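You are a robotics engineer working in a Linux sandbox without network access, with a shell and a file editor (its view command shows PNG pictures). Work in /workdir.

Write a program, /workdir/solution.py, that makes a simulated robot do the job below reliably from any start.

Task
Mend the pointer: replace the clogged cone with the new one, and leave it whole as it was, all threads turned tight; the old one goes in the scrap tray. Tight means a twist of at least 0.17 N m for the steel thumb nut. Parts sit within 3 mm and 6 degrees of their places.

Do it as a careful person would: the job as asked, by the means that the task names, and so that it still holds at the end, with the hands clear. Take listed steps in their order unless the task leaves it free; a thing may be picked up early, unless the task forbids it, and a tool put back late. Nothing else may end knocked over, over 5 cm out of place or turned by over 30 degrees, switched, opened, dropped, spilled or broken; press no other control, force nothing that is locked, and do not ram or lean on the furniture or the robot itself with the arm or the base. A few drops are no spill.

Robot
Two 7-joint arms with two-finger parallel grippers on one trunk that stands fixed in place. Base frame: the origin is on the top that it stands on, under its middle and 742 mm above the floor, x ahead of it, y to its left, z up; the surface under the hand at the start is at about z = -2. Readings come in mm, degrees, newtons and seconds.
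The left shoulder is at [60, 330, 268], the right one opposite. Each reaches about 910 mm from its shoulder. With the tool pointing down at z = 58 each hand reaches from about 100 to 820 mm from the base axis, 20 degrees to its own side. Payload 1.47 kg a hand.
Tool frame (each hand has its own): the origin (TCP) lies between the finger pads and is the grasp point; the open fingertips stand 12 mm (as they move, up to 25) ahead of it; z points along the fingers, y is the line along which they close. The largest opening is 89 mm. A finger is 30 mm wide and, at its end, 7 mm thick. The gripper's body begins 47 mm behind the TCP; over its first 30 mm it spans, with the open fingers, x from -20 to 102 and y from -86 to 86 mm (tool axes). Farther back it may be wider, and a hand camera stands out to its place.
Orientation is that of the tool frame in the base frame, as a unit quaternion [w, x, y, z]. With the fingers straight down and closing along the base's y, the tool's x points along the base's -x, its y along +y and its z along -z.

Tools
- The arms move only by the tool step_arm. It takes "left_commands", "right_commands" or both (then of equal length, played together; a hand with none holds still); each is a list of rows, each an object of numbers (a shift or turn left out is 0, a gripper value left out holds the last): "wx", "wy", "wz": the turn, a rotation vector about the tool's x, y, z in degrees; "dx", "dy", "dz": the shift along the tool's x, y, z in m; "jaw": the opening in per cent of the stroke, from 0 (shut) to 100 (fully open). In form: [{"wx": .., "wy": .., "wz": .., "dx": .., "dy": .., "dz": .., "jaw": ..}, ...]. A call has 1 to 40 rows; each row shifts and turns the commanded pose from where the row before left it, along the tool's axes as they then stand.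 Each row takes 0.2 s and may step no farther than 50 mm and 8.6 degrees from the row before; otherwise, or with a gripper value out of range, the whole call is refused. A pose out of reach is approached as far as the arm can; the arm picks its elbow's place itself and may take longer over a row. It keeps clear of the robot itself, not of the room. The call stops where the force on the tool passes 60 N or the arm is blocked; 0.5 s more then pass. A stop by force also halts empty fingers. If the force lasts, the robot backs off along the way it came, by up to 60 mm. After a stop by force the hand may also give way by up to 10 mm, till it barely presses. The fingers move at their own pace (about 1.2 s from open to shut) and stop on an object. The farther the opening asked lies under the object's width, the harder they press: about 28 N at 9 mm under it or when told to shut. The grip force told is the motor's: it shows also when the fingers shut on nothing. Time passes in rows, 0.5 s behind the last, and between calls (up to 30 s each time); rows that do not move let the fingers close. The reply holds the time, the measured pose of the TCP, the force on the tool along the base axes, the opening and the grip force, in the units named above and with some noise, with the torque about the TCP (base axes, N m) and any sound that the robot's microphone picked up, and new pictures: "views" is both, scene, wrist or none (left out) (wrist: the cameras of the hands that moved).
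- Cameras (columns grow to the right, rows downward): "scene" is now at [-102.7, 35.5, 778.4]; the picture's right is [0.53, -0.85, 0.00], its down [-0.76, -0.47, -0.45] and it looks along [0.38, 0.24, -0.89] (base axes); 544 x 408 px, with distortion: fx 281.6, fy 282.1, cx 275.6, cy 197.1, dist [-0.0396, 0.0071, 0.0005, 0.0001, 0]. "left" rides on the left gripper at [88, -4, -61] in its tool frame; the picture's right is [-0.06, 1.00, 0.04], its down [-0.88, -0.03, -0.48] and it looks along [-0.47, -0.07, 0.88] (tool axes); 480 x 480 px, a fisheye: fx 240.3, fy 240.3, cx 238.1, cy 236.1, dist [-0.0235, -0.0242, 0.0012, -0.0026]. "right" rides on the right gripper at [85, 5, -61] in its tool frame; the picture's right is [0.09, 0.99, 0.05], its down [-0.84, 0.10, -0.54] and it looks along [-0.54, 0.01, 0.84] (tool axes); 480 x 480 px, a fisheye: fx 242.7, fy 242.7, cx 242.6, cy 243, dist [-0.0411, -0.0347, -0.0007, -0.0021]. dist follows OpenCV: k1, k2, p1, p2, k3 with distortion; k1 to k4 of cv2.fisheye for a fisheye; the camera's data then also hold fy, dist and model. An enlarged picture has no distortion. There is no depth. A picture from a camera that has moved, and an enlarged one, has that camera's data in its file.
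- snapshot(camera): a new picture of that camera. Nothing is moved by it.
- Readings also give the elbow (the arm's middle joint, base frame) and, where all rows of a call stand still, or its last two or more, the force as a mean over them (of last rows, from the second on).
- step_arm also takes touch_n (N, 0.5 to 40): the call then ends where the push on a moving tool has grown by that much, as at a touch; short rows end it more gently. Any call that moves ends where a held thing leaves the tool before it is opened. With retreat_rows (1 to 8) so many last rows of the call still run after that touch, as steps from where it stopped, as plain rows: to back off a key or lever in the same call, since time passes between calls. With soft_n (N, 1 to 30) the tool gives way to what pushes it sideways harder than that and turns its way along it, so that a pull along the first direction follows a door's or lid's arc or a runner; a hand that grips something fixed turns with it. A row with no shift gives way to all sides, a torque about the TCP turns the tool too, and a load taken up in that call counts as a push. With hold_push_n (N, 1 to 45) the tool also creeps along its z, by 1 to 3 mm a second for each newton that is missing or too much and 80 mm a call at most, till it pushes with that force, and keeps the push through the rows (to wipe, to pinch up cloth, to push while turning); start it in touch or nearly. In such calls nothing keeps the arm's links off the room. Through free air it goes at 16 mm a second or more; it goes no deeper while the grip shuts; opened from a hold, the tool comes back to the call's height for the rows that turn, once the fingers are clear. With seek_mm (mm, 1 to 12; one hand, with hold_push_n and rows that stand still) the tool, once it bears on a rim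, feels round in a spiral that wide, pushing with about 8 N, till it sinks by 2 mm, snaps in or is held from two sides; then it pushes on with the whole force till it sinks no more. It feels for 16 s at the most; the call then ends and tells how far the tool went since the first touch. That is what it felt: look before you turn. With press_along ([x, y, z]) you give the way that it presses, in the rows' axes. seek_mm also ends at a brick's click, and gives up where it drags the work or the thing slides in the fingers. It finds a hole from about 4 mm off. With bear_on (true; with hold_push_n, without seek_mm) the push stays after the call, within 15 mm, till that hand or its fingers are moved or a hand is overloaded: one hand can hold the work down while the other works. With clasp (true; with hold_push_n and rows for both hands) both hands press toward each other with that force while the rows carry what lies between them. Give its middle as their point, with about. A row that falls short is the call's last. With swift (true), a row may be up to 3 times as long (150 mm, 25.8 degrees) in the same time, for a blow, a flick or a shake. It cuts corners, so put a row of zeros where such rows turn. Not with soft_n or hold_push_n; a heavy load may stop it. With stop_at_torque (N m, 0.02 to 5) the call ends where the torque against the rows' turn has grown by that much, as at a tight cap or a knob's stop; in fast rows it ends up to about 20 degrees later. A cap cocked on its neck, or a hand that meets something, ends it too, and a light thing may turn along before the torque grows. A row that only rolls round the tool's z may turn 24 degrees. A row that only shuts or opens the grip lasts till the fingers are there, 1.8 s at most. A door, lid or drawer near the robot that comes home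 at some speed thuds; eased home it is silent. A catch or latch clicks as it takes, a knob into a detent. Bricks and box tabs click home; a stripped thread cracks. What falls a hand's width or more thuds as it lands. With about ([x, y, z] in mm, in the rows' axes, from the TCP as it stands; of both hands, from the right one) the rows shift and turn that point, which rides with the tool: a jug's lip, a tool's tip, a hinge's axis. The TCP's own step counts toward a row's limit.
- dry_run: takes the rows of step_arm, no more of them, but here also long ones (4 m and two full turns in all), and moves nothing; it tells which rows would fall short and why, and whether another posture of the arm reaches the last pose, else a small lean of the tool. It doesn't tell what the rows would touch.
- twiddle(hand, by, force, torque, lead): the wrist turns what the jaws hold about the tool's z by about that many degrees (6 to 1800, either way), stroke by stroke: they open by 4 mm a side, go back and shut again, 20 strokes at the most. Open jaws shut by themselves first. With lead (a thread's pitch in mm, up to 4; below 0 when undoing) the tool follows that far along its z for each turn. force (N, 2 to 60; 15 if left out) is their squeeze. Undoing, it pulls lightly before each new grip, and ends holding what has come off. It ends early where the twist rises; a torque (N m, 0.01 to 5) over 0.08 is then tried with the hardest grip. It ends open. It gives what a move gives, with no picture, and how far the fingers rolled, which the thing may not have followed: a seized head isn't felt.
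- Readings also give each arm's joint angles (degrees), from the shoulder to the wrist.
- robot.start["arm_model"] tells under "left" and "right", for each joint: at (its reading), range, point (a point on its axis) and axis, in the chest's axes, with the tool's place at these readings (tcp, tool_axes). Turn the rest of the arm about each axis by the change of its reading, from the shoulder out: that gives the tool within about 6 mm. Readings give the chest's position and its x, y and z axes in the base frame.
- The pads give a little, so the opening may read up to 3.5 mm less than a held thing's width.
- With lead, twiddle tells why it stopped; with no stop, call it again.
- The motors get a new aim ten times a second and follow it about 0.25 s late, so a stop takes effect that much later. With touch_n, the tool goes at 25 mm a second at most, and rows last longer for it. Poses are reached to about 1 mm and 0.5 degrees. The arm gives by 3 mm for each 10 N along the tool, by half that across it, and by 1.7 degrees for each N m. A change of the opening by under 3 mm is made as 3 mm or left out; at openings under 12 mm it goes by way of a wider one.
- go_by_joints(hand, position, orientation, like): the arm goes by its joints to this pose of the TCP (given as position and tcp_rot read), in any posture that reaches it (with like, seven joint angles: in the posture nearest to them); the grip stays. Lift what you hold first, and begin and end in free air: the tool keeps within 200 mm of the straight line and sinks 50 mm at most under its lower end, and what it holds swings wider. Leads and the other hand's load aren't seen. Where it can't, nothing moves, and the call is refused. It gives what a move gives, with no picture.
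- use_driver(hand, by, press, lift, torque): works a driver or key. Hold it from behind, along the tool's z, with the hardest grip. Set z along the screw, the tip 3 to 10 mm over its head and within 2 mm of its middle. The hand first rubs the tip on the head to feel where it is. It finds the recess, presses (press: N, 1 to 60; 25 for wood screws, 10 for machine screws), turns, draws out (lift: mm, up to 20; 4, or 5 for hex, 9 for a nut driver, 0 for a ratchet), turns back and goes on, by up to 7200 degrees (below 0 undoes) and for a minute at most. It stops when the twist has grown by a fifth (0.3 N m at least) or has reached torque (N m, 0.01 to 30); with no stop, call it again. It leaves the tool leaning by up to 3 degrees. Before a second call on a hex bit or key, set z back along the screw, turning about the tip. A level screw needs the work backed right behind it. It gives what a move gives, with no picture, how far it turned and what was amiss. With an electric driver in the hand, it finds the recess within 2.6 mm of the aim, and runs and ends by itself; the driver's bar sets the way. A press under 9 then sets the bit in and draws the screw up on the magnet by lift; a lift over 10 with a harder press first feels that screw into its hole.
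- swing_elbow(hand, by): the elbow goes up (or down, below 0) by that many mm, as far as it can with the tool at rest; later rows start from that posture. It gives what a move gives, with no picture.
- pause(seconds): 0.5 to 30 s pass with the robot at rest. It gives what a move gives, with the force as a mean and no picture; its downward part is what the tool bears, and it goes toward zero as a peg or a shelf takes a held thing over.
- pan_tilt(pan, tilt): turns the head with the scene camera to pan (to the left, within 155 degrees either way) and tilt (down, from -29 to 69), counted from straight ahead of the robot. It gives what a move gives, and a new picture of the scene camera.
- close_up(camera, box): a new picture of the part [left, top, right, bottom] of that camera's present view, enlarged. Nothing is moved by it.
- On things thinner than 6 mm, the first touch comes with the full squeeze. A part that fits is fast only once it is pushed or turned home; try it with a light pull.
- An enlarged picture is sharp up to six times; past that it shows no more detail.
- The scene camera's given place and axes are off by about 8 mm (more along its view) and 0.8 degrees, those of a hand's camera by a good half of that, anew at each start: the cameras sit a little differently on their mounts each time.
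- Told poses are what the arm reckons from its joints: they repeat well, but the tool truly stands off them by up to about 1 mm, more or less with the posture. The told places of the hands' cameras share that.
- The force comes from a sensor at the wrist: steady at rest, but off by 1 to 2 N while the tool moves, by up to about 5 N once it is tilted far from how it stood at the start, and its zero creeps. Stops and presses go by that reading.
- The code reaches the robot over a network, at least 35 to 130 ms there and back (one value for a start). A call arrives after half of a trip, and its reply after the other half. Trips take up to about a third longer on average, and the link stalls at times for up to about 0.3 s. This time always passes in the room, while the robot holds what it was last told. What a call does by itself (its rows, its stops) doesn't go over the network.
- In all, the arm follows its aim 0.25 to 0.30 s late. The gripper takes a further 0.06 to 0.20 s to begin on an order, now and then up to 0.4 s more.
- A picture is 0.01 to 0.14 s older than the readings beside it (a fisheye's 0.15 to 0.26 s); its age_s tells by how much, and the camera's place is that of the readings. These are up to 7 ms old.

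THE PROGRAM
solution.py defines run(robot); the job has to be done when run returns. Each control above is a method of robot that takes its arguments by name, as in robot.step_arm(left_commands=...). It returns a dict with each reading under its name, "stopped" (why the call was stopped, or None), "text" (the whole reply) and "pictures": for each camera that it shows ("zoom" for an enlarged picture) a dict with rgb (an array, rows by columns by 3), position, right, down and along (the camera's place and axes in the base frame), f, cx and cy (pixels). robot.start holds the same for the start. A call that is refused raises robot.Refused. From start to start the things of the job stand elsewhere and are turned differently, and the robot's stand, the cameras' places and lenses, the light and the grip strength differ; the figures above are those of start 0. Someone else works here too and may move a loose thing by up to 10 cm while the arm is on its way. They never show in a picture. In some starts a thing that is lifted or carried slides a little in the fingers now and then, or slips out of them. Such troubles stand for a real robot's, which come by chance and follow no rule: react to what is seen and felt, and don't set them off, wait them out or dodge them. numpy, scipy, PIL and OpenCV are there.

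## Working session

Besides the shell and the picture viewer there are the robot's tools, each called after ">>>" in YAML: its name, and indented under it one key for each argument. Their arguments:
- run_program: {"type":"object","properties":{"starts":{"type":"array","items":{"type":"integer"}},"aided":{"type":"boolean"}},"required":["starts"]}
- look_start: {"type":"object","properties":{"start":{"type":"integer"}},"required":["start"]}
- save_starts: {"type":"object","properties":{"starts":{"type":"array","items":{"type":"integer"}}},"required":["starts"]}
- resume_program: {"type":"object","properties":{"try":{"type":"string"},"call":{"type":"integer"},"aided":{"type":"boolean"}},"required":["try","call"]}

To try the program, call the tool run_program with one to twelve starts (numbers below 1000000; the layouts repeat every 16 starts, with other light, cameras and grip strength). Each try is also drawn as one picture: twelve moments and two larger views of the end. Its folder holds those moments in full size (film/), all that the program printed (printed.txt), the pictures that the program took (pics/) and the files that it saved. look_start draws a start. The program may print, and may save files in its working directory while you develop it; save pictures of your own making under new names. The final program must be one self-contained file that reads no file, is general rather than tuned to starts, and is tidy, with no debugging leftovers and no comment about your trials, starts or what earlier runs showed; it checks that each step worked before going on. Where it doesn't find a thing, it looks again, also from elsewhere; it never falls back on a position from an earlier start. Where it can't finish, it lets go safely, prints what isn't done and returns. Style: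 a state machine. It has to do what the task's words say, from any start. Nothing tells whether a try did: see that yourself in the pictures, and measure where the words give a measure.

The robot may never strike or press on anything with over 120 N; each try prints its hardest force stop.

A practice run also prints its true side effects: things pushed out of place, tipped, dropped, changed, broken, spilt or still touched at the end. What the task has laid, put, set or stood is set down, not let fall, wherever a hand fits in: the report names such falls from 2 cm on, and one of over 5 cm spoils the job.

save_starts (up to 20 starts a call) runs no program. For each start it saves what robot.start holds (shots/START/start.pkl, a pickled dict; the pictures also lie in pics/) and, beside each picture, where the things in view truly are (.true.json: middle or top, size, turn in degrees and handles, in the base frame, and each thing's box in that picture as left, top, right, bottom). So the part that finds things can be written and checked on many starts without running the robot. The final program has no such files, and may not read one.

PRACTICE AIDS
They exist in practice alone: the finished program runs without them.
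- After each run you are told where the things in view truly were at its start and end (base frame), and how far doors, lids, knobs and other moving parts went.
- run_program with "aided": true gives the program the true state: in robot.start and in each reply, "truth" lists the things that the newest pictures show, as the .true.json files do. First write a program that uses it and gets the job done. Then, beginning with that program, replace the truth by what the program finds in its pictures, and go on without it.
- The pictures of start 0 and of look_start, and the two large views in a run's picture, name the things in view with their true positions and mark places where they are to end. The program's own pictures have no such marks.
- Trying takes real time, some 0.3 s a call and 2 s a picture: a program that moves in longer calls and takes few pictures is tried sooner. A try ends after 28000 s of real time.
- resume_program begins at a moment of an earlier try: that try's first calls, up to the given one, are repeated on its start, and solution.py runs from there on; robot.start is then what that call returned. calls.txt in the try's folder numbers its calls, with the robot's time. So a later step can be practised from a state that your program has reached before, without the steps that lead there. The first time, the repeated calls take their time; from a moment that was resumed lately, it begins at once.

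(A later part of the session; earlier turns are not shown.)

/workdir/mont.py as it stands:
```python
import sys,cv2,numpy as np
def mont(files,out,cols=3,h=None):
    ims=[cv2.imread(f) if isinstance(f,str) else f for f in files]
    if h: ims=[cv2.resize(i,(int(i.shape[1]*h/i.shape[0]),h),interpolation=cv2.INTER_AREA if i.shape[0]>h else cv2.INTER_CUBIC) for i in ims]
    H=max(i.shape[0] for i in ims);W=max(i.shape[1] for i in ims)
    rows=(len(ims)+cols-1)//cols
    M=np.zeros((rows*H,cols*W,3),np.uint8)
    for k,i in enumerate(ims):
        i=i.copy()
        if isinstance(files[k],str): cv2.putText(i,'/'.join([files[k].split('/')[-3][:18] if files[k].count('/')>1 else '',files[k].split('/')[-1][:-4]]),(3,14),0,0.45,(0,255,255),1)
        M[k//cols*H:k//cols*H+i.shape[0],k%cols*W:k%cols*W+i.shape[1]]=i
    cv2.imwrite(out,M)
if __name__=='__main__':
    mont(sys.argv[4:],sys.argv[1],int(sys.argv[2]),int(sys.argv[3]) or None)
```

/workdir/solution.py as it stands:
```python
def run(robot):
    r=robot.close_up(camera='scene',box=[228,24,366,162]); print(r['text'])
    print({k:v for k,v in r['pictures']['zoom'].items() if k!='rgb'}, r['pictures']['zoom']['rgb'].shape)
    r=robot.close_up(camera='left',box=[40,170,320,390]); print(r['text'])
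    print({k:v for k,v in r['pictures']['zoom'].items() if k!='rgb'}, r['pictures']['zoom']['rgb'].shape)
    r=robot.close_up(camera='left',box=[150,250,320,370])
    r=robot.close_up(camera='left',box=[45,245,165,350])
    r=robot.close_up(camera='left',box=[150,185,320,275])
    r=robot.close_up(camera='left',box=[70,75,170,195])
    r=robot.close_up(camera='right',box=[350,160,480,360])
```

View /tmp/m.png

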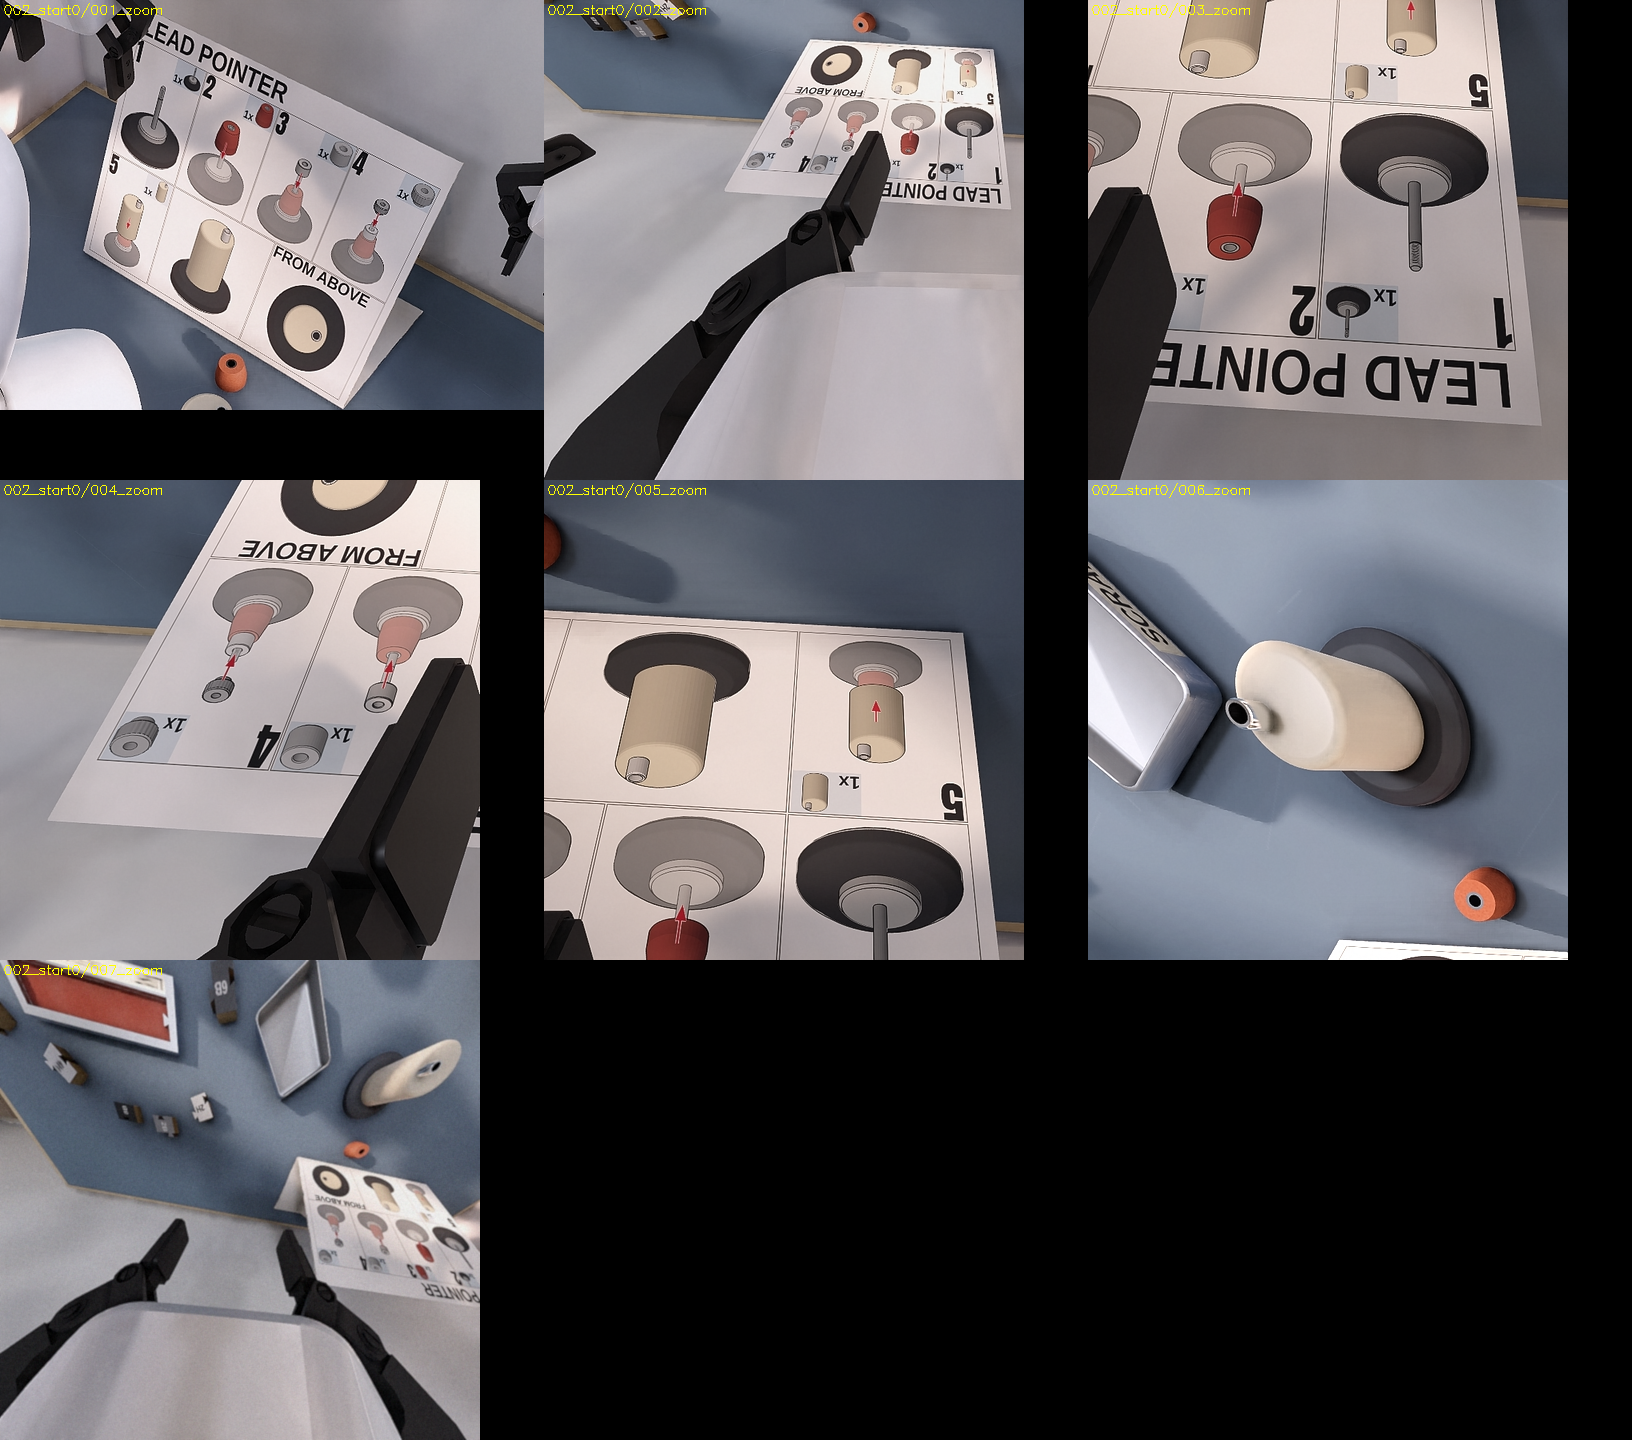

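```bash
mkdir -p /workdir/dev; cd /workdir; cat > dev/lib0.py <<'E'
import numpy as np, cv2, json
from scipy.spatial.transform import Rotation as Rot
np.set_printoptions(precision=2,suppress=True,linewidth=200)
def qR(q): return Rot.from_quat([q[1],q[2],q[3],q[0]]).as_matrix()
def down(yaw):
    c,s=np.cos(np.radians(yaw)),np.sin(np.radians(yaw))
    return np.array([[-c,-s,0],[-s,c,0],[0,0,-1.]])
def tip(w): return 12+np.sqrt(55**2-(35.465-(88.8-w)/2)**2)-42.04
class H:
    def __init__(s,robot,side,shared):
        s.r=robot; s.side=side; s.sh=shared
    @property
    def last(s): return s.sh['last']
    def g(s,k): return s.last[s.side+'_'+k]
    @property
    def p(s): return np.array(s.g('position'))
    @property
    def R(s): return qR(s.g('tcp_rot'))
    @property
    def yaw(s): R=s.R; return np.degrees(np.arctan2(-R[1,0],-R[0,0]))
    def upd(s,r,tag=''):
        s.sh['last']={**s.sh['last'],**r}
        extra=[l for l in r['text'].split('\n') if not l.startswith(('left_','right_','t:','chest','head'))]
        print(f"[{tag}] t={r.get('t')} p={s.p} yaw={s.yaw:.1f} F={s.g('contact_force')} T={s.g('torque')} w={s.g('width')} g={s.g('grasp_force')} stop={r['stopped']}",extra)
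        return r
    def rows(s,p,R,step=30,ang=8,jaw=None):
        p0,R0=s.p,s.R
        rv=Rot.from_matrix(R0.T@R).as_rotvec(degrees=True)
        d=np.array(p,float)-p0
        n=int(max(1,np.ceil(np.linalg.norm(d)/step),np.ceil(np.linalg.norm(rv)/ang)))
        out=[]
        for i in range(n):
            Ri=R0@Rot.from_rotvec(rv*i/n,degrees=True).as_matrix()
            t=Ri.T@d/n/1000
            row=dict(dx=t[0],dy=t[1],dz=t[2],wx=rv[0]/n,wy=rv[1]/n,wz=rv[2]/n)
            if jaw is not None: row['jaw']=jaw/0.89 if jaw<89 else 100
            out.append({k:float(v) for k,v in row.items()})
        return out
    def step(s,rows,tag='step',**kw):
        return s.upd(s.r.step_arm(**{s.side+'_commands':rows},**kw),tag)
    def move(s,p,yaw=None,step=30,jaw=None,tag='move',**kw):
        R=down(s.yaw if yaw is None else yaw) if not isinstance(yaw,np.ndarray) else yaw
        rows=s.rows(p,R,step,jaw=jaw)
        for i in range(0,len(rows),40):
            r=s.step(rows[i:i+40],tag+' '+str(np.array(p,float)),**kw)
            if r['stopped']: break
        return r
    def jaw(s,w,**kw): return s.step([{'jaw':min(100,w/0.89)},{},{}],'jaw',**kw)
    def zoom(s,P,half=40,cam=None):
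        cam=cam or s.side
        r=s.r.snapshot(camera=cam); pic=r['pictures'][cam]
        u=project(pic,np.array(P,float))
        r2=s.r.close_up(camera=cam,box=[int(u[0]-half),int(u[1]-half),int(u[0]+half),int(u[1]+half)])
        print('zoom',u,r2['text'])
        return r
def project(pic,P):
    d=np.asarray(P,float)-pic['position']
    x,y,z=d@pic['right'],d@pic['down'],d@pic['along']
    m=pic.get('model')
    if m=='fisheye':
        r=np.hypot(x,y)+1e-12; th=np.arctan2(r,z); k=pic['dist']
        td=th*(1+k[0]*th**2+k[1]*th**4+k[2]*th**6+k[3]*th**8)
        a,b=x/r*td,y/r*td
    else:
        a,b=x/z,y/z
        if m=='radial':
            k=pic['dist']; r2=a*a+b*b; g=1+k[0]*r2+k[1]*r2**2+k[4]*r2**3
            a,b=a*g+2*k[2]*a*b+k[3]*(r2+2*a*a),b*g+k[2]*(r2+2*b*b)+2*k[3]*a*b
    return np.stack([pic['f']*a+pic['cx'],pic.get('fy',pic['f'])*b+pic['cy']],-1)
def truth(r,show=True):
    T=r.get('truth'); out={}
    if isinstance(T,dict): T=T.get('things',T)
    for t in T or []:
        if 'centre' in t and not t['name'].startswith(('tone','leaf')):
            out[t['name']]=t
    if show:
        for t in out.values(): print('    TRUE',t['name'],t['centre'],t['size'],t['yaw'],t['tilt'],t['foot_top_z'],{k:v for k,v in t.items() if k not in('name','centre','size','yaw','tilt','foot_top_z','box')})
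    return out
E
cat > dev/e1.py <<'E'
def run(robot):
    sh={'last':robot.start}; L=H(robot,'left',sh)
    T=truth(robot.start)
    c=np.array(T['pointer hood']['centre']); x,y=c[:2]
    L.move([x,y,320],0)
    L.move([x,y,170],0)
    L.zoom([x,y,70],70)
    L.move([x,y,92],0,step=15)
    L.move([x,y,92],0,step=15)
    L.zoom([x,y,70],100)
    r=L.jaw(45,views='wrist'); print(r['text']); print([k for k in r])
    for z in (93,94,96,99,104,110):
        L.move([x,y,z],0,step=1)
    truth(L.zoom([x,y,40],100))
    L.move([x,y,180],0,step=10)
    truth(L.zoom([x,y,60],70))
    L.move([x,y+170,180],0)
    L.move([x,y+170,80],0)
    L.move([x,y+170,60],0,step=1,touch_n=3)
    L.jaw(89)
    L.move([x,y+170,180],0)
    L.move([x,y,180],0)
    truth(L.zoom([x,y,50],60))
    L.move([x,y,125],0)
    truth(L.zoom([x,y,60],60))
    L.zoom([x,y,75],40)
E
cat dev/lib0.py dev/e1.py > solution.py
```

```text
(no output)
```

>>> run_program:
  starts: [0]
  aided: true

```text
start 0: the program ran to its end; ended at 34 s after 33 calls; force stops 0; side effects: lp base was pushed out of place; picture: runs/003_start0/film.png
truly, at the start (base frame, mm): new cone middle [395.0, 312.0, 13.0], turned -89.0 degrees; pointer hood middle [286.0, 278.0, 64.0], turned -79.0 degrees; scrap tray top [244.0, 101.0, 2.0], turned -144.0 degrees; leaflet middle [533.0, 368.0, 122.0], turned -96.0 degrees; tone block middle [346.0, -69.0, 8.0], turned -69.0 degrees; tone block middle [387.0, -159.0, 8.0], turned 0.0 degrees; scrap tray middle [244.0, 101.0, 11.0], turned -144.0 degrees; tone block middle [202.0, -23.0, 8.0], turned -79.0 degrees; tone block middle [368.0, -241.0, 8.0], turned 175.0 degrees; pointer base middle [286.0, 278.0, 41.0], turned -79.0 degrees; tone scale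 frame middle [218.0, -230.0, 5.0], turned -96.0 degrees
truly, at the end (base frame, mm): new cone middle [395.0, 312.0, 13.0], turned -89.0 degrees; pointer hood middle [289.0, 450.0, 64.0], turned -79.0 degrees; scrap tray top [244.0, 101.0, 2.0], turned -144.0 degrees; pointer base middle [289.0, 450.0, 41.0], turned -79.0 degrees; scrap tray middle [244.0, 101.0, 11.0], turned -144.0 degrees; leaflet middle [533.0, 368.0, 122.0], turned -96.0 degrees; tone block middle [346.0, -69.0, 8.0], turned -69.0 degrees; tone block middle [387.0, -159.0, 8.0], turned 0.0 degrees; tone block middle [202.0, -23.0, 8.0], turned -79.0 degrees; tone block middle [368.0, -241.0, 8.0], turned 175.0 degrees; tone scale frame middle [218.0, -230.0, 5.0], turned -96.0 degrees
447.  179.7] yaw=-0.2 F=[-0.1, 0.0, -13.6] T=[0.0, -0.03, 0.0] w=52.8 g=20.2 stop=None ["left joints allow a turn about the tool's z of: [360.0, -90.0]"]
[move [286. 448.  80.]] t=24.7 p=[290.5 449.6  91.3] yaw=-0.1 F=[-5.4, -2.6, 11.2] T=[-0.1, 0.03, 0.0] w=52.8 g=20.4 stop=None ["left joints allow a turn about the tool's z of: [360.0, -60.0]"]
[move [286. 448.  60.]] t=25.8 p=[289.2 448.9  91.5] yaw=-0.0 F=[-0.5, 0.0, -12.2] T=[0.01, -0.02, 0.0] w=52.8 g=20.2 stop=stopped in row 3 (left hand): the force on the tool changed by as much as was asked; the commanded pose now lies on the row's line, as far along as the tool got ["left joints allow a turn about the tool's z of: [360.0, -60.0]", "stopped in row 3 (left hand): the force on the tool changed by as much as was asked; the commanded pose now lies on the row's line, as far along as the tool got"]
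[jaw] t=28.4 p=[287.1 450.   90.1] yaw=0.0 F=[0.0, -0.1, 0.0] T=[0.02, 0.01, -0.01] w=88.8 g=0.0 stop=None ["left joints allow a turn about the tool's z of: [360.0, -60.0]"]
[move [286. 448. 180.]] t=29.9 p=[285.9 447.8 181.1] yaw=-0.1 F=[0.0, -0.5, 0.2] T=[0.05, 0.0, -0.01] w=88.8 g=0.1 stop=None ["left joints allow a turn about the tool's z of: [360.0, -90.0]"]
[move [286. 278. 180.]] t=31.9 p=[286.3 276.7 179.6] yaw=-0.0 F=[-0.1, -0.1, 0.1] T=[0.0, -0.03, -0.01] w=88.8 g=0.1 stop=None ["left joints allow a turn about the tool's z of: [360.0, -20.0]"]
zoom [258.86 221.16] 3.73 times; it has an f, cx and cy of its own
    TRUE new cone [395.0, 312.0, 13.0] [36.0, 36.0, 31.0] -89.0 0 [-2.0, 29.0] {}
    TRUE pointer hood [289.0, 450.0, 64.0] [54.0, 54.0, 90.0] -79.0 0 [19.0, 109.0] {}
    TRUE pointer base [289.0, 450.0, 41.0] [96.0, 96.0, 87.0] -79.0 0 [-2.0, 85.0] {}
    TRUE scrap tray [244.0, 101.0, 11.0] [117.0, 92.0, 27.0] -144.0 0 [-2.0, 25.0] {}
[move [286. 278. 125.]] t=33.2 p=[286.4 279.1 125.3] yaw=-0.0 F=[-0.1, -0.3, 0.1] T=[0.03, -0.02, 0.01] w=88.8 g=0.0 stop=None ["left joints allow a turn about the tool's z of: [360.0, -30.0]"]
zoom [258.74 263.33] 3.68 times; it has an f, cx and cy of its own
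    TRUE new cone [395.0, 312.0, 13.0] [36.0, 36.0, 31.0] -89.0 0 [-2.0, 29.0] {}
    TRUE pointer hood [289.0, 450.0, 64.0] [54.0, 54.0, 90.0] -79.0 0 [19.0, 109.0] {}
    TRUE pointer base [289.0, 450.0, 41.0] [96.0, 96.0, 87.0] -79.0 0 [-2.0, 85.0] {}
    TRUE scrap tray [244.0, 101.0, 11.0] [117.0, 92.0, 27.0] -144.0 0 [-2.0, 25.0] {}
zoom [259.5  277.57] 5.60 times; it has an f, cx and cy of its own
```

```bash
cd /workdir; head -50 runs/003_start0/printed.txt | cut -c1-420; python3 mont.py /tmp/m.png 3 0 $(ls runs/003_start0/pics/*zoom*.png | head -4) $(ls runs/003_start0/pics/*left*.png | sed -n '4p;6p')
```

```text
    TRUE new cone [395.0, 312.0, 13.0] [36.0, 36.0, 31.0] -89.0 0 [-2.0, 29.0] {}
    TRUE pointer hood [286.0, 278.0, 64.0] [54.0, 54.0, 90.0] -79.0 0 [19.0, 109.0] {}
    TRUE scrap tray [244.0, 101.0, 11.0] [117.0, 92.0, 27.0] -144.0 0 [-2.0, 25.0] {}
    TRUE pointer base [286.0, 278.0, 41.0] [96.0, 96.0, 87.0] -79.0 0 [-2.0, 85.0] {}
[move [286. 278. 320.]] t=2.4 p=[285.2 278.1 318.9] yaw=-0.0 F=[0.0, -0.2, 0.0] T=[0.03, 0.01, -0.01] w=88.8 g=0.0 stop=None ["left joints allow a turn about the tool's z of: [360.0, -80.0]"]
[move [286. 278. 170.]] t=4.1 p=[287.  277.9 170.1] yaw=0.0 F=[-0.1, 0.2, -0.5] T=[-0.02, 0.0, 0.0] w=88.8 g=0.1 stop=None ["left joints allow a turn about the tool's z of: [360.0, -30.0]"]
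zoom [258.74 236.44] 3.14 times; it has an f, cx and cy of its own
[move [286. 278.  92.]] t=6.2 p=[286.5 277.2  93.1] yaw=-0.1 F=[-0.3, -0.2, 0.0] T=[0.03, -0.04, 0.0] w=88.8 g=0.1 stop=None ["left joints allow a turn about the tool's z of: [360.0, 0.0]"]
[move [286. 278.  92.]] t=7.0 p=[285.9 278.1  91.7] yaw=-0.1 F=[0.0, -0.1, 0.0] T=[0.02, -0.01, 0.0] w=88.8 g=0.0 stop=None ["left joints allow a turn about the tool's z of: [360.0, 0.0]"]
zoom [262.99 312.75] 1.65 times; it has an f, cx and cy of its own
[jaw] t=9.3 p=[285.8 277.8  91.8] yaw=-0.1 F=[0.1, -0.8, 0.2] T=[-0.02, -0.02, -0.01] w=52.8 g=20.5 stop=None ["left joints allow a turn about the tool's z of: [360.0, 0.0]"]
t: 9.3
left_position: [285.8, 277.8, 91.8]
left_tcp_rot: [0.003, 0.001, 1.0, -0.001]
left_contact_force: [0.1, -0.8, 0.2]
left_mean force: [-0.12, -0.93, 0.3]
left_torque: [-0.02, -0.02, -0.01]
left_width: 52.8
left_grasp_force: 20.5
left_joint angles: [-28.7, -52.1, 51.1, 171.0, 46.7, 57.7, 159.3]
left_elbow: [-106.0, 193.0, 474.0]
right_position: [462.1, 33.2, 265.9]
right_tcp_rot: [0.0, 0.0, 1.0, 0.0]
right_contact_force: [-0.1, -0.1, -0.2]
right_mean force: [-0.04, 0.04, -0.02]
right_torque: [0.02, -0.02, 0.0]
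right_width: 88.8
right_grasp_force: 0.1
right_joint angles: [36.8, 12.7, 5.9, 94.9, -1.4, 72.4, -136.9]
right_elbow: [149.0, -256.0, 542.0]
left joints allow a turn about the tool's z of: [360.0, 0.0]
chest position: [0.2, 0.1, 268.2]
chest axes: [[1.0, 0.0, 0.0], [0.0, 1.0, 0.0], [0.0, 0.0, 1.0]]
head pan, tilt: [31.8, 63.4]
['stopped', 'text', 't', 'left_position', 'left_tcp_rot', 'left_contact_force', 'left_mean force', 'left_torque', 'left_width', 'left_grasp_force', 'left_joint angles', 'left_elbow', 'right_position', 'right_tcp_rot', 'right_contact_force', 'right_mean force', 'right_torque', 'right_width', 'right_grasp_force', 'right_joint angles', 'right_elbow', "left joints allow a turn about the tool's z of", 'chest position', 'c
[move [286. 278.  93.]] t=10.4 p=[286.  277.8  91.8] yaw=0.3 F=[0.7, -0.7, -3.1] T=[-0.09, -0.23, -0.06] w=52.8 g=20.1 stop=None ["left joints allow a turn about the tool's z of: [360.0, -10.0]"]
[move [286. 278.  94.]] t=11.6 p=[285.7 278.3  91.8] yaw=-0.2 F=[-0.4, -1.8, -8.9] T=[-0.21, -0.16, -0.06] w=52.8 g=20.4 stop=None ["left joints allow a turn about the tool's z of: [360.0, -10.0]"]
[move [286. 278.  96.]] t=13.3 p=[287.  277.8  95. ] yaw=0.3 F=[-0.2, 0.0, -13.8] T=[-0.02, -0.04, 0.0] w=52.8 g=20.6 stop=None ["left joints allow a turn about the tool's z of: [360.0, -20.0]"]
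[move [286. 278.  99.]] t=14.9 p=[285.3 277.6 102.9] yaw=-0.2 F=[-0.1, -0.1, -13.3] T=[0.01, -0.04, -0.01] w=52.8 g=20.7 stop=None ["left joints allow a turn about the tool's z of: [360.0, -20.0]"]
[move [286. 278. 104.]] t=16.0 p=[285.6 278.3 104.2] yaw=-0.1 F=[-0.2, -0.1, -13.5] T=[-0.01, -0.03, -0.01] w=52.8 g=21.3 stop=None ["left joints allow a turn about the tool's z of: [360.0, -20.0]"]
[move [286. 278. 110.]] t=17.8 p=[286.5 278.9 109.8] yaw=-0.1 F=[0.0, 0.0, -13.7] T=[0.0, -0.01, -0.01] w=52.8 g=20.7 stop=None ["left joints allow a turn about the tool's z of: [360.0, -30.0]"]
zoom [259.21 259.19] 1.97 times; it has an f, cx and cy of its own
    TRUE new cone [395.0, 312.0, 13.0] [36.0, 36.0, 31.0] -89.0 0 [-2.0, 29.0] {}
    TRUE pointer hood [286.0, 279.0, 82.0] [54.0, 54.0, 90.0] -79.0 0 [37.0, 127.0] {}
    TRUE pointer base [286.0, 279.0, 59.0] [96.0, 96.0, 87.0] -80.0 0 [16.0, 103.0] {}
    TRUE scrap tray [244.0, 101.0, 11.0] [117.0, 92.0, 27.0] -144.0 0 [-2.0, 25.0] {}
[move [286. 278. 180.]] t=20.3 p=[285.3 277.6 180.6] yaw=0.5 F=[0.0, -0.1, -13.7] T=[0.01, -0.02, -0.01] w=52.8 g=20.4 stop=None ["left joints allow a turn about the tool's z of: [360.0, -20.0]"]
zoom [258.11 226.23] 3.14 times; it has an f, cx and cy of its own
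    TRUE new cone [395.0, 312.0, 13.0] [36.0, 36.0, 31.0] -89.0 0 [-2.0, 29.0] {}
    TRUE pointer hood [285.0, 278.0, 153.0] [54.0, 54.0, 90.0] -79.0 0 [107.0, 198.0] {}
```

View /tmp/m.png

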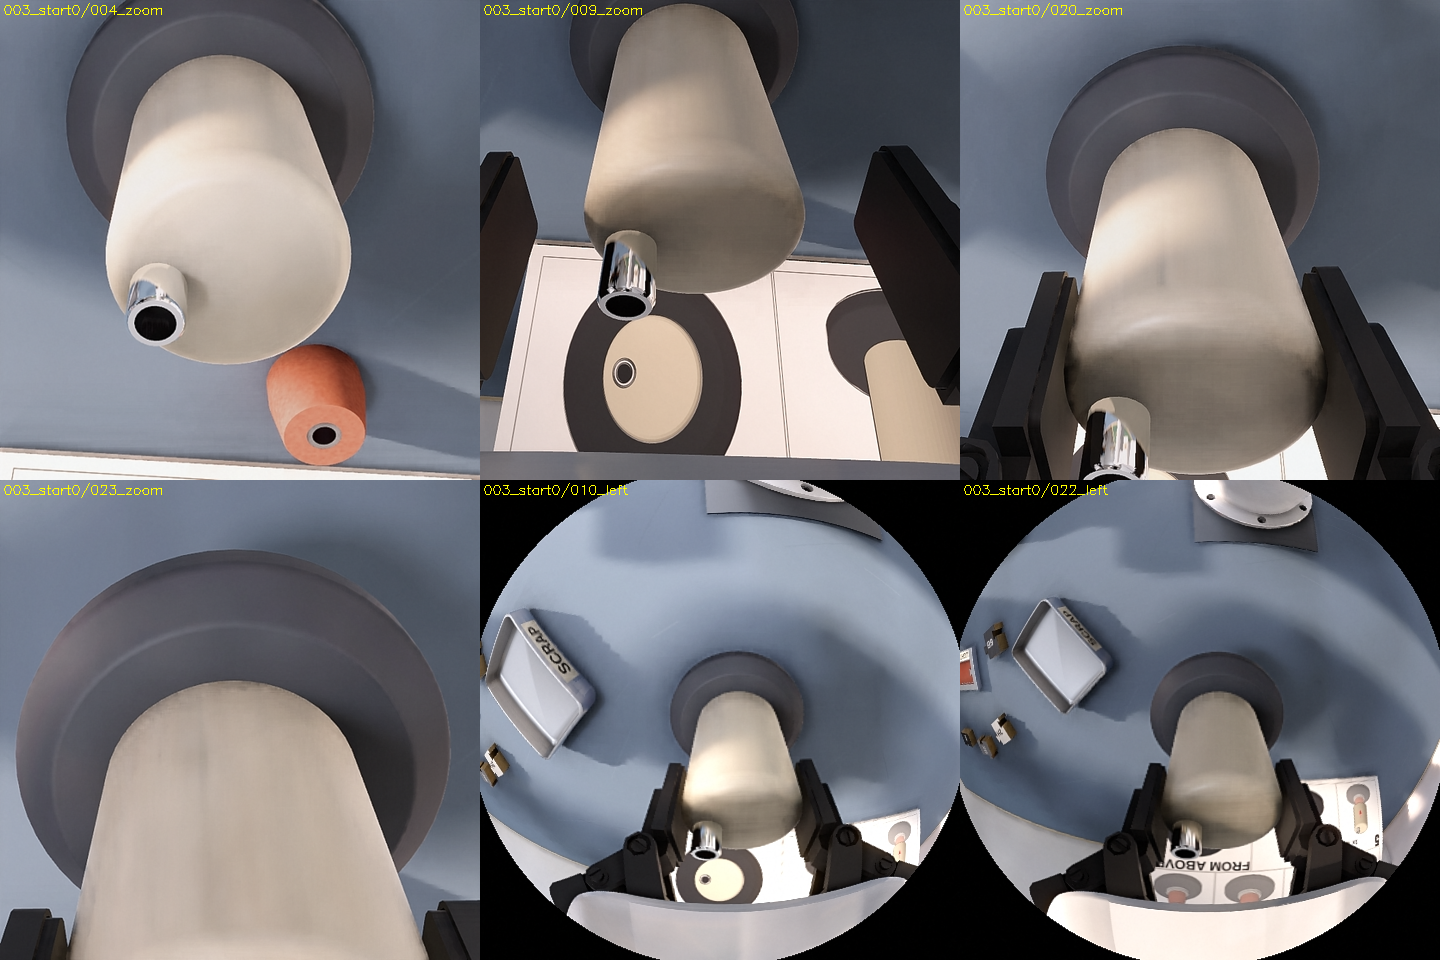

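```bash
cd /workdir; python3 - <<'E'
s=open('dev/lib0.py').read()
s=s.replace("('left_','right_','t:','chest','head')","('left_','right_','t:','chest','head','left joints','right joints','stopped in')")
open('dev/lib0.py','w').write(s)
E
cat > dev/e1.py <<'E'
def run(robot):
    sh={'last':robot.start}; L=H(robot,'left',sh)
    T=truth(robot.start)
    c=np.array(T['pointer hood']['centre']); x,y=c[:2]
    L.move([x,y,320],0)
    L.move([x+40,y+100,230],0)
    for P in ([520,500,160],[520,410,160],[510,320,160],[500,230,160],[480,510,60]):
        L.zoom(P,45)
    L.move([x,y,200],0)
    L.move([x,y,92],0,step=15)
    r=L.jaw(40)
    for i in range(4):
        r=L.step([{'wz':-2}]*5,views='wrist'); truth(r)
    for i in range(6):
        r=L.step([{'wz':2}]*5,views='wrist'); truth(r)
    L.step([{'dz':-0.001}]*3)
    for i in range(4):
        r=L.step([{'wz':-2}]*5,views='wrist'); truth(r)
    L.jaw(89)
E
cat dev/lib0.py dev/e1.py > solution.py
```

```text
(no output)
```

>>> run_program:
  starts: [0]
  aided: true

```text
start 0: the program ran to its end; ended at 38 s after 31 calls; force stops 0; side effects: none; picture: runs/004_start0/film.png
truly, at the start (base frame, mm): new cone middle [395.0, 312.0, 13.0], turned -89.0 degrees; pointer hood middle [286.0, 278.0, 64.0], turned -79.0 degrees; scrap tray top [244.0, 101.0, 2.0], turned -144.0 degrees; leaflet middle [533.0, 368.0, 122.0], turned -96.0 degrees; tone block middle [346.0, -69.0, 8.0], turned -69.0 degrees; tone block middle [387.0, -159.0, 8.0], turned 0.0 degrees; scrap tray middle [244.0, 101.0, 11.0], turned -144.0 degrees; tone block middle [202.0, -23.0, 8.0], turned -79.0 degrees; tone block middle [368.0, -241.0, 8.0], turned 175.0 degrees; pointer base middle [286.0, 278.0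, 41.0], turned -79.0 degrees; tone scale frame middle [218.0, -230.0, 5.0], turned -96.0 degrees
truly, at the end (base frame, mm): new cone middle [395.0, 312.0, 13.0], turned -89.0 degrees; pointer hood middle [285.0, 278.0, 64.0], turned -82.0 degrees; scrap tray top [244.0, 101.0, 2.0], turned -144.0 degrees; pointer base middle [285.0, 278.0, 41.0], turned -60.0 degrees; scrap tray middle [244.0, 101.0, 11.0], turned -144.0 degrees; leaflet middle [533.0, 368.0, 122.0], turned -96.0 degrees; tone block middle [346.0, -69.0, 8.0], turned -69.0 degrees; tone block middle [202.0, -23.0, 8.0], turned -79.0 degrees; tone block middle [387.0, -159.0, 8.0], turned 0.0 degrees; tone block middle [368.0, -241.0, 8.0], turned 175.0 degrees; tone scale frame middle [218.0, -230.0, 5.0], turned -96.0 degrees
7 p=[286.3 277.3  92.4] yaw=-42.9 F=[-0.4, 0.2, 0.2] T=[0.0, 0.01, 0.08] w=52.8 g=27.9 stop=None []
    TRUE new cone [395.0, 312.0, 13.0] [36.0, 36.0, 31.0] -89.0 0 [-2.0, 29.0] {}
    TRUE pointer hood [286.0, 278.0, 64.0] [54.0, 54.0, 90.0] -122.0 0 [19.0, 109.0] {}
    TRUE pointer base [286.0, 278.0, 41.0] [96.0, 96.0, 87.0] -99.0 0 [-2.0, 85.0] {}
    TRUE scrap tray [244.0, 101.0, 11.0] [117.0, 92.0, 27.0] -144.0 0 [-2.0, 25.0] {}
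[step] t=29.0 p=[285.5 277.6  92.5] yaw=-43.0 F=[0.9, -0.8, -8.4] T=[0.02, -0.06, 0.0] w=52.8 g=28.1 stop=None []
[step] t=30.6 p=[285.6 277.6  92.5] yaw=-32.9 F=[-1.0, 0.8, -10.0] T=[0.03, -0.09, 0.02] w=52.8 g=27.9 stop=None []
    TRUE new cone [395.0, 312.0, 13.0] [36.0, 36.0, 31.0] -89.0 0 [-2.0, 29.0] {}
    TRUE pointer hood [285.0, 278.0, 64.0] [54.0, 54.0, 90.0] -112.0 0 [19.0, 109.0] {}
    TRUE pointer base [285.0, 278.0, 41.0] [96.0, 96.0, 87.0] -89.0 0 [-2.0, 85.0] {}
    TRUE scrap tray [244.0, 101.0, 11.0] [117.0, 92.0, 27.0] -144.0 0 [-2.0, 25.0] {}
[step] t=32.3 p=[285.6 277.3  92.5] yaw=-22.7 F=[0.3, -0.1, -10.5] T=[0.0, -0.01, -0.03] w=52.8 g=28.2 stop=None []
    TRUE new cone [395.0, 312.0, 13.0] [36.0, 36.0, 31.0] -89.0 0 [-2.0, 29.0] {}
    TRUE pointer hood [285.0, 278.0, 64.0] [54.0, 54.0, 90.0] -102.0 0 [19.0, 109.0] {}
    TRUE pointer base [285.0, 278.0, 41.0] [96.0, 96.0, 87.0] -79.0 0 [-2.0, 85.0] {}
    TRUE scrap tray [244.0, 101.0, 11.0] [117.0, 92.0, 27.0] -144.0 0 [-2.0, 25.0] {}
[step] t=34.0 p=[286.2 277.6  92.5] yaw=-12.9 F=[-0.4, -0.3, -10.2] T=[0.06, -0.01, -0.03] w=52.8 g=27.6 stop=None []
    TRUE new cone [395.0, 312.0, 13.0] [36.0, 36.0, 31.0] -89.0 0 [-2.0, 29.0] {}
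    TRUE pointer hood [286.0, 278.0, 64.0] [54.0, 54.0, 90.0] -92.0 0 [19.0, 109.0] {}
    TRUE pointer base [286.0, 278.0, 41.0] [96.0, 96.0, 87.0] -70.0 0 [-2.0, 85.0] {}
    TRUE scrap tray [244.0, 101.0, 11.0] [117.0, 92.0, 27.0] -144.0 0 [-2.0, 25.0] {}
[step] t=35.6 p=[285.8 277.6  92.6] yaw=-3.1 F=[-0.4, -0.7, -10.1] T=[0.04, -0.03, -0.04] w=52.8 g=28.0 stop=None []
    TRUE new cone [395.0, 312.0, 13.0] [36.0, 36.0, 31.0] -89.0 0 [-2.0, 29.0] {}
    TRUE pointer hood [285.0, 278.0, 64.0] [54.0, 54.0, 90.0] -82.0 0 [19.0, 109.0] {}
    TRUE pointer base [285.0, 278.0, 41.0] [96.0, 96.0, 87.0] -60.0 0 [-2.0, 85.0] {}
    TRUE scrap tray [244.0, 101.0, 11.0] [117.0, 92.0, 27.0] -144.0 0 [-2.0, 25.0] {}
[jaw] t=38.3 p=[285.8 277.6  92.5] yaw=-3.1 F=[0.0, -0.2, -0.1] T=[0.03, -0.01, 0.0] w=88.8 g=0.1 stop=None []
```

```bash
cd /workdir; d=$(ls -d runs/* | tail -1); grep -v -e 'new cone' -e 'scrap' $d/printed.txt | cut -c1-220; python3 mont.py /tmp/m.png 3 0 $d/pics/*zoom*.png
```

```text
    TRUE pointer hood [286.0, 278.0, 64.0] [54.0, 54.0, 90.0] -79.0 0 [19.0, 109.0] {}
    TRUE pointer base [286.0, 278.0, 41.0] [96.0, 96.0, 87.0] -79.0 0 [-2.0, 85.0] {}
[move [286. 278. 320.]] t=2.4 p=[285.2 278.1 318.9] yaw=-0.0 F=[0.0, -0.2, 0.0] T=[0.03, 0.01, -0.01] w=88.8 g=0.0 stop=None []
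[move [326. 378. 230.]] t=4.1 p=[327.1 377.8 230.4] yaw=-0.0 F=[-0.1, -0.2, -0.1] T=[0.02, -0.02, 0.0] w=88.8 g=0.1 stop=None []
zoom [352.32 377.09] 1.97 times; it has an f, cx and cy of its own
zoom [285.31 386.1 ] 2.65 times; it has an f, cx and cy of its own
zoom [211.42 383.28] 2.92 times; it has an f, cx and cy of its own
zoom [141.59 371.22] 2.40 times; it has an f, cx and cy of its own
zoom [348.7  304.29] 3.40 times; it has an f, cx and cy of its own
[move [286. 278. 200.]] t=6.7 p=[285.5 278.  200.2] yaw=-0.1 F=[-0.2, 0.0, -0.1] T=[0.0, -0.03, -0.01] w=88.8 g=0.0 stop=None []
[move [286. 278.  92.]] t=9.0 p=[286.4 277.5  92.4] yaw=-0.1 F=[-0.1, -0.1, 0.3] T=[0.01, -0.02, 0.01] w=88.8 g=0.0 stop=None []
[jaw] t=11.0 p=[286.  277.5  92.4] yaw=-0.1 F=[-0.6, -0.6, 0.8] T=[0.04, 0.0, -0.03] w=52.8 g=28.4 stop=None []
[step] t=12.7 p=[286.  277.3  92.4] yaw=9.9 F=[0.5, 0.5, 0.5] T=[0.0, -0.03, -0.11] w=52.8 g=27.5 stop=None []
    TRUE pointer hood [286.0, 277.0, 64.0] [54.0, 54.0, 90.0] -70.0 0 [19.0, 109.0] {}
    TRUE pointer base [286.0, 277.0, 41.0] [96.0, 96.0, 87.0] -75.0 0 [-2.0, 85.0] {}
[step] t=14.3 p=[285.9 277.2  92.4] yaw=17.0 F=[-0.3, -0.1, 0.2] T=[-0.01, 0.01, -0.06] w=52.8 g=28.1 stop=None []
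    TRUE pointer hood [286.0, 277.0, 64.0] [54.0, 54.0, 90.0] -62.0 0 [19.0, 109.0] {}
    TRUE pointer base [286.0, 277.0, 41.0] [96.0, 96.0, 87.0] -72.0 0 [-2.0, 85.0] {}
[step] t=16.0 p=[285.9 277.2  92.4] yaw=17.0 F=[-0.1, 0.0, 0.2] T=[0.0, 0.0, -0.04] w=52.8 g=27.6 stop=None []
    TRUE pointer hood [286.0, 277.0, 64.0] [54.0, 54.0, 90.0] -62.0 0 [19.0, 109.0] {}
    TRUE pointer base [286.0, 277.0, 41.0] [96.0, 96.0, 87.0] -72.0 0 [-2.0, 85.0] {}
[step] t=17.7 p=[285.9 277.2  92.4] yaw=17.0 F=[-0.1, -0.1, 0.1] T=[0.02, 0.0, -0.04] w=52.8 g=27.9 stop=None []
    TRUE pointer hood [286.0, 277.0, 64.0] [54.0, 54.0, 90.0] -62.0 0 [19.0, 109.0] {}
    TRUE pointer base [286.0, 277.0, 41.0] [96.0, 96.0, 87.0] -72.0 0 [-2.0, 85.0] {}
[step] t=19.3 p=[285.9 277.2  92.5] yaw=7.1 F=[-0.1, -0.1, 0.4] T=[-0.01, -0.02, 0.08] w=52.8 g=27.8 stop=None []
    TRUE pointer hood [285.0, 277.0, 64.0] [54.0, 54.0, 90.0] -72.0 0 [19.0, 109.0] {}
    TRUE pointer base [285.0, 277.0, 41.0] [96.0, 96.0, 87.0] -76.0 0 [-2.0, 85.0] {}
[step] t=21.1 p=[286.  277.4  92.5] yaw=-2.7 F=[0.0, -0.3, 0.2] T=[0.0, -0.01, 0.13] w=52.8 g=27.6 stop=None []
    TRUE pointer hood [286.0, 278.0, 64.0] [54.0, 54.0, 90.0] -82.0 0 [19.0, 109.0] {}
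    TRUE pointer base [286.0, 278.0, 41.0] [96.0, 96.0, 87.0] -81.0 0 [-2.0, 85.0] {}
[step] t=22.8 p=[285.9 277.5  92.5] yaw=-12.6 F=[-0.5, 0.3, 0.0] T=[0.04, -0.03, 0.08] w=52.8 g=27.5 stop=None []
    TRUE pointer hood [286.0, 278.0, 64.0] [54.0, 54.0, 90.0] -92.0 0 [19.0, 109.0] {}
    TRUE pointer base [286.0, 278.0, 41.0] [96.0, 96.0, 87.0] -85.0 0 [-2.0, 85.0] {}
[step] t=24.4 p=[285.8 277.5  92.5] yaw=-22.7 F=[-0.3, 0.3, 0.1] T=[0.02, 0.0, 0.07] w=52.8 g=27.8 stop=None []
    TRUE pointer hood [285.0, 278.0, 64.0] [54.0, 54.0, 90.0] -102.0 0 [19.0, 109.0] {}
    TRUE pointer base [285.0, 278.0, 41.0] [96.0, 96.0, 87.0] -90.0 0 [-2.0, 85.0] {}
[step] t=26.1 p=[286.2 277.2  92.4] yaw=-32.6 F=[-0.1, 0.5, 0.2] T=[0.04, 0.0, 0.05] w=52.8 g=27.1 stop=None []
    TRUE pointer hood [286.0, 278.0, 64.0] [54.0, 54.0, 90.0] -112.0 0 [19.0, 109.0] {}
    TRUE pointer base [286.0, 278.0, 41.0] [96.0, 96.0, 87.0] -95.0 0 [-2.0, 85.0] {}
[step] t=27.7 p=[286.3 277.3  92.4] yaw=-42.9 F=[-0.4, 0.2, 0.2] T=[0.0, 0.01, 0.08] w=52.8 g=27.9 stop=None []
    TRUE pointer hood [286.0, 278.0, 64.0] [54.0, 54.0, 90.0] -122.0 0 [19.0, 109.0] {}
    TRUE pointer base [286.0, 278.0, 41.0] [96.0, 96.0, 87.0] -99.0 0 [-2.0, 85.0] {}
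[step] t=29.0 p=[285.5 277.6  92.5] yaw=-43.0 F=[0.9, -0.8, -8.4] T=[0.02, -0.06, 0.0] w=52.8 g=28.1 stop=None []
[step] t=30.6 p=[285.6 277.6  92.5] yaw=-32.9 F=[-1.0, 0.8, -10.0] T=[0.03, -0.09, 0.02] w=52.8 g=27.9 stop=None []
    TRUE pointer hood [285.0, 278.0, 64.0] [54.0, 54.0, 90.0] -112.0 0 [19.0, 109.0] {}
    TRUE pointer base [285.0, 278.0, 41.0] [96.0, 96.0, 87.0] -89.0 0 [-2.0, 85.0] {}
[step] t=32.3 p=[285.6 277.3  92.5] yaw=-22.7 F=[0.3, -0.1, -10.5] T=[0.0, -0.01, -0.03] w=52.8 g=28.2 stop=None []
    TRUE pointer hood [285.0, 278.0, 64.0] [54.0, 54.0, 90.0] -102.0 0 [19.0, 109.0] {}
    TRUE pointer base [285.0, 278.0, 41.0] [96.0, 96.0, 87.0] -79.0 0 [-2.0, 85.0] {}
[step] t=34.0 p=[286.2 277.6  92.5] yaw=-12.9 F=[-0.4, -0.3, -10.2] T=[0.06, -0.01, -0.03] w=52.8 g=27.6 stop=None []
    TRUE pointer hood [286.0, 278.0, 64.0] [54.0, 54.0, 90.0] -92.0 0 [19.0, 109.0] {}
    TRUE pointer base [286.0, 278.0, 41.0] [96.0, 96.0, 87.0] -70.0 0 [-2.0, 85.0] {}
[step] t=35.6 p=[285.8 277.6  92.6] yaw=-3.1 F=[-0.4, -0.7, -10.1] T=[0.04, -0.03, -0.04] w=52.8 g=28.0 stop=None []
    TRUE pointer hood [285.0, 278.0, 64.0] [54.0, 54.0, 90.0] -82.0 0 [19.0, 109.0] {}
    TRUE pointer base [285.0, 278.0, 41.0] [96.0, 96.0, 87.0] -60.0 0 [-2.0, 85.0] {}
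[jaw] t=38.3 p=[285.8 277.6  92.5] yaw=-3.1 F=[0.0, -0.2, -0.1] T=[0.03, -0.01, 0.0] w=88.8 g=0.1 stop=None []
```

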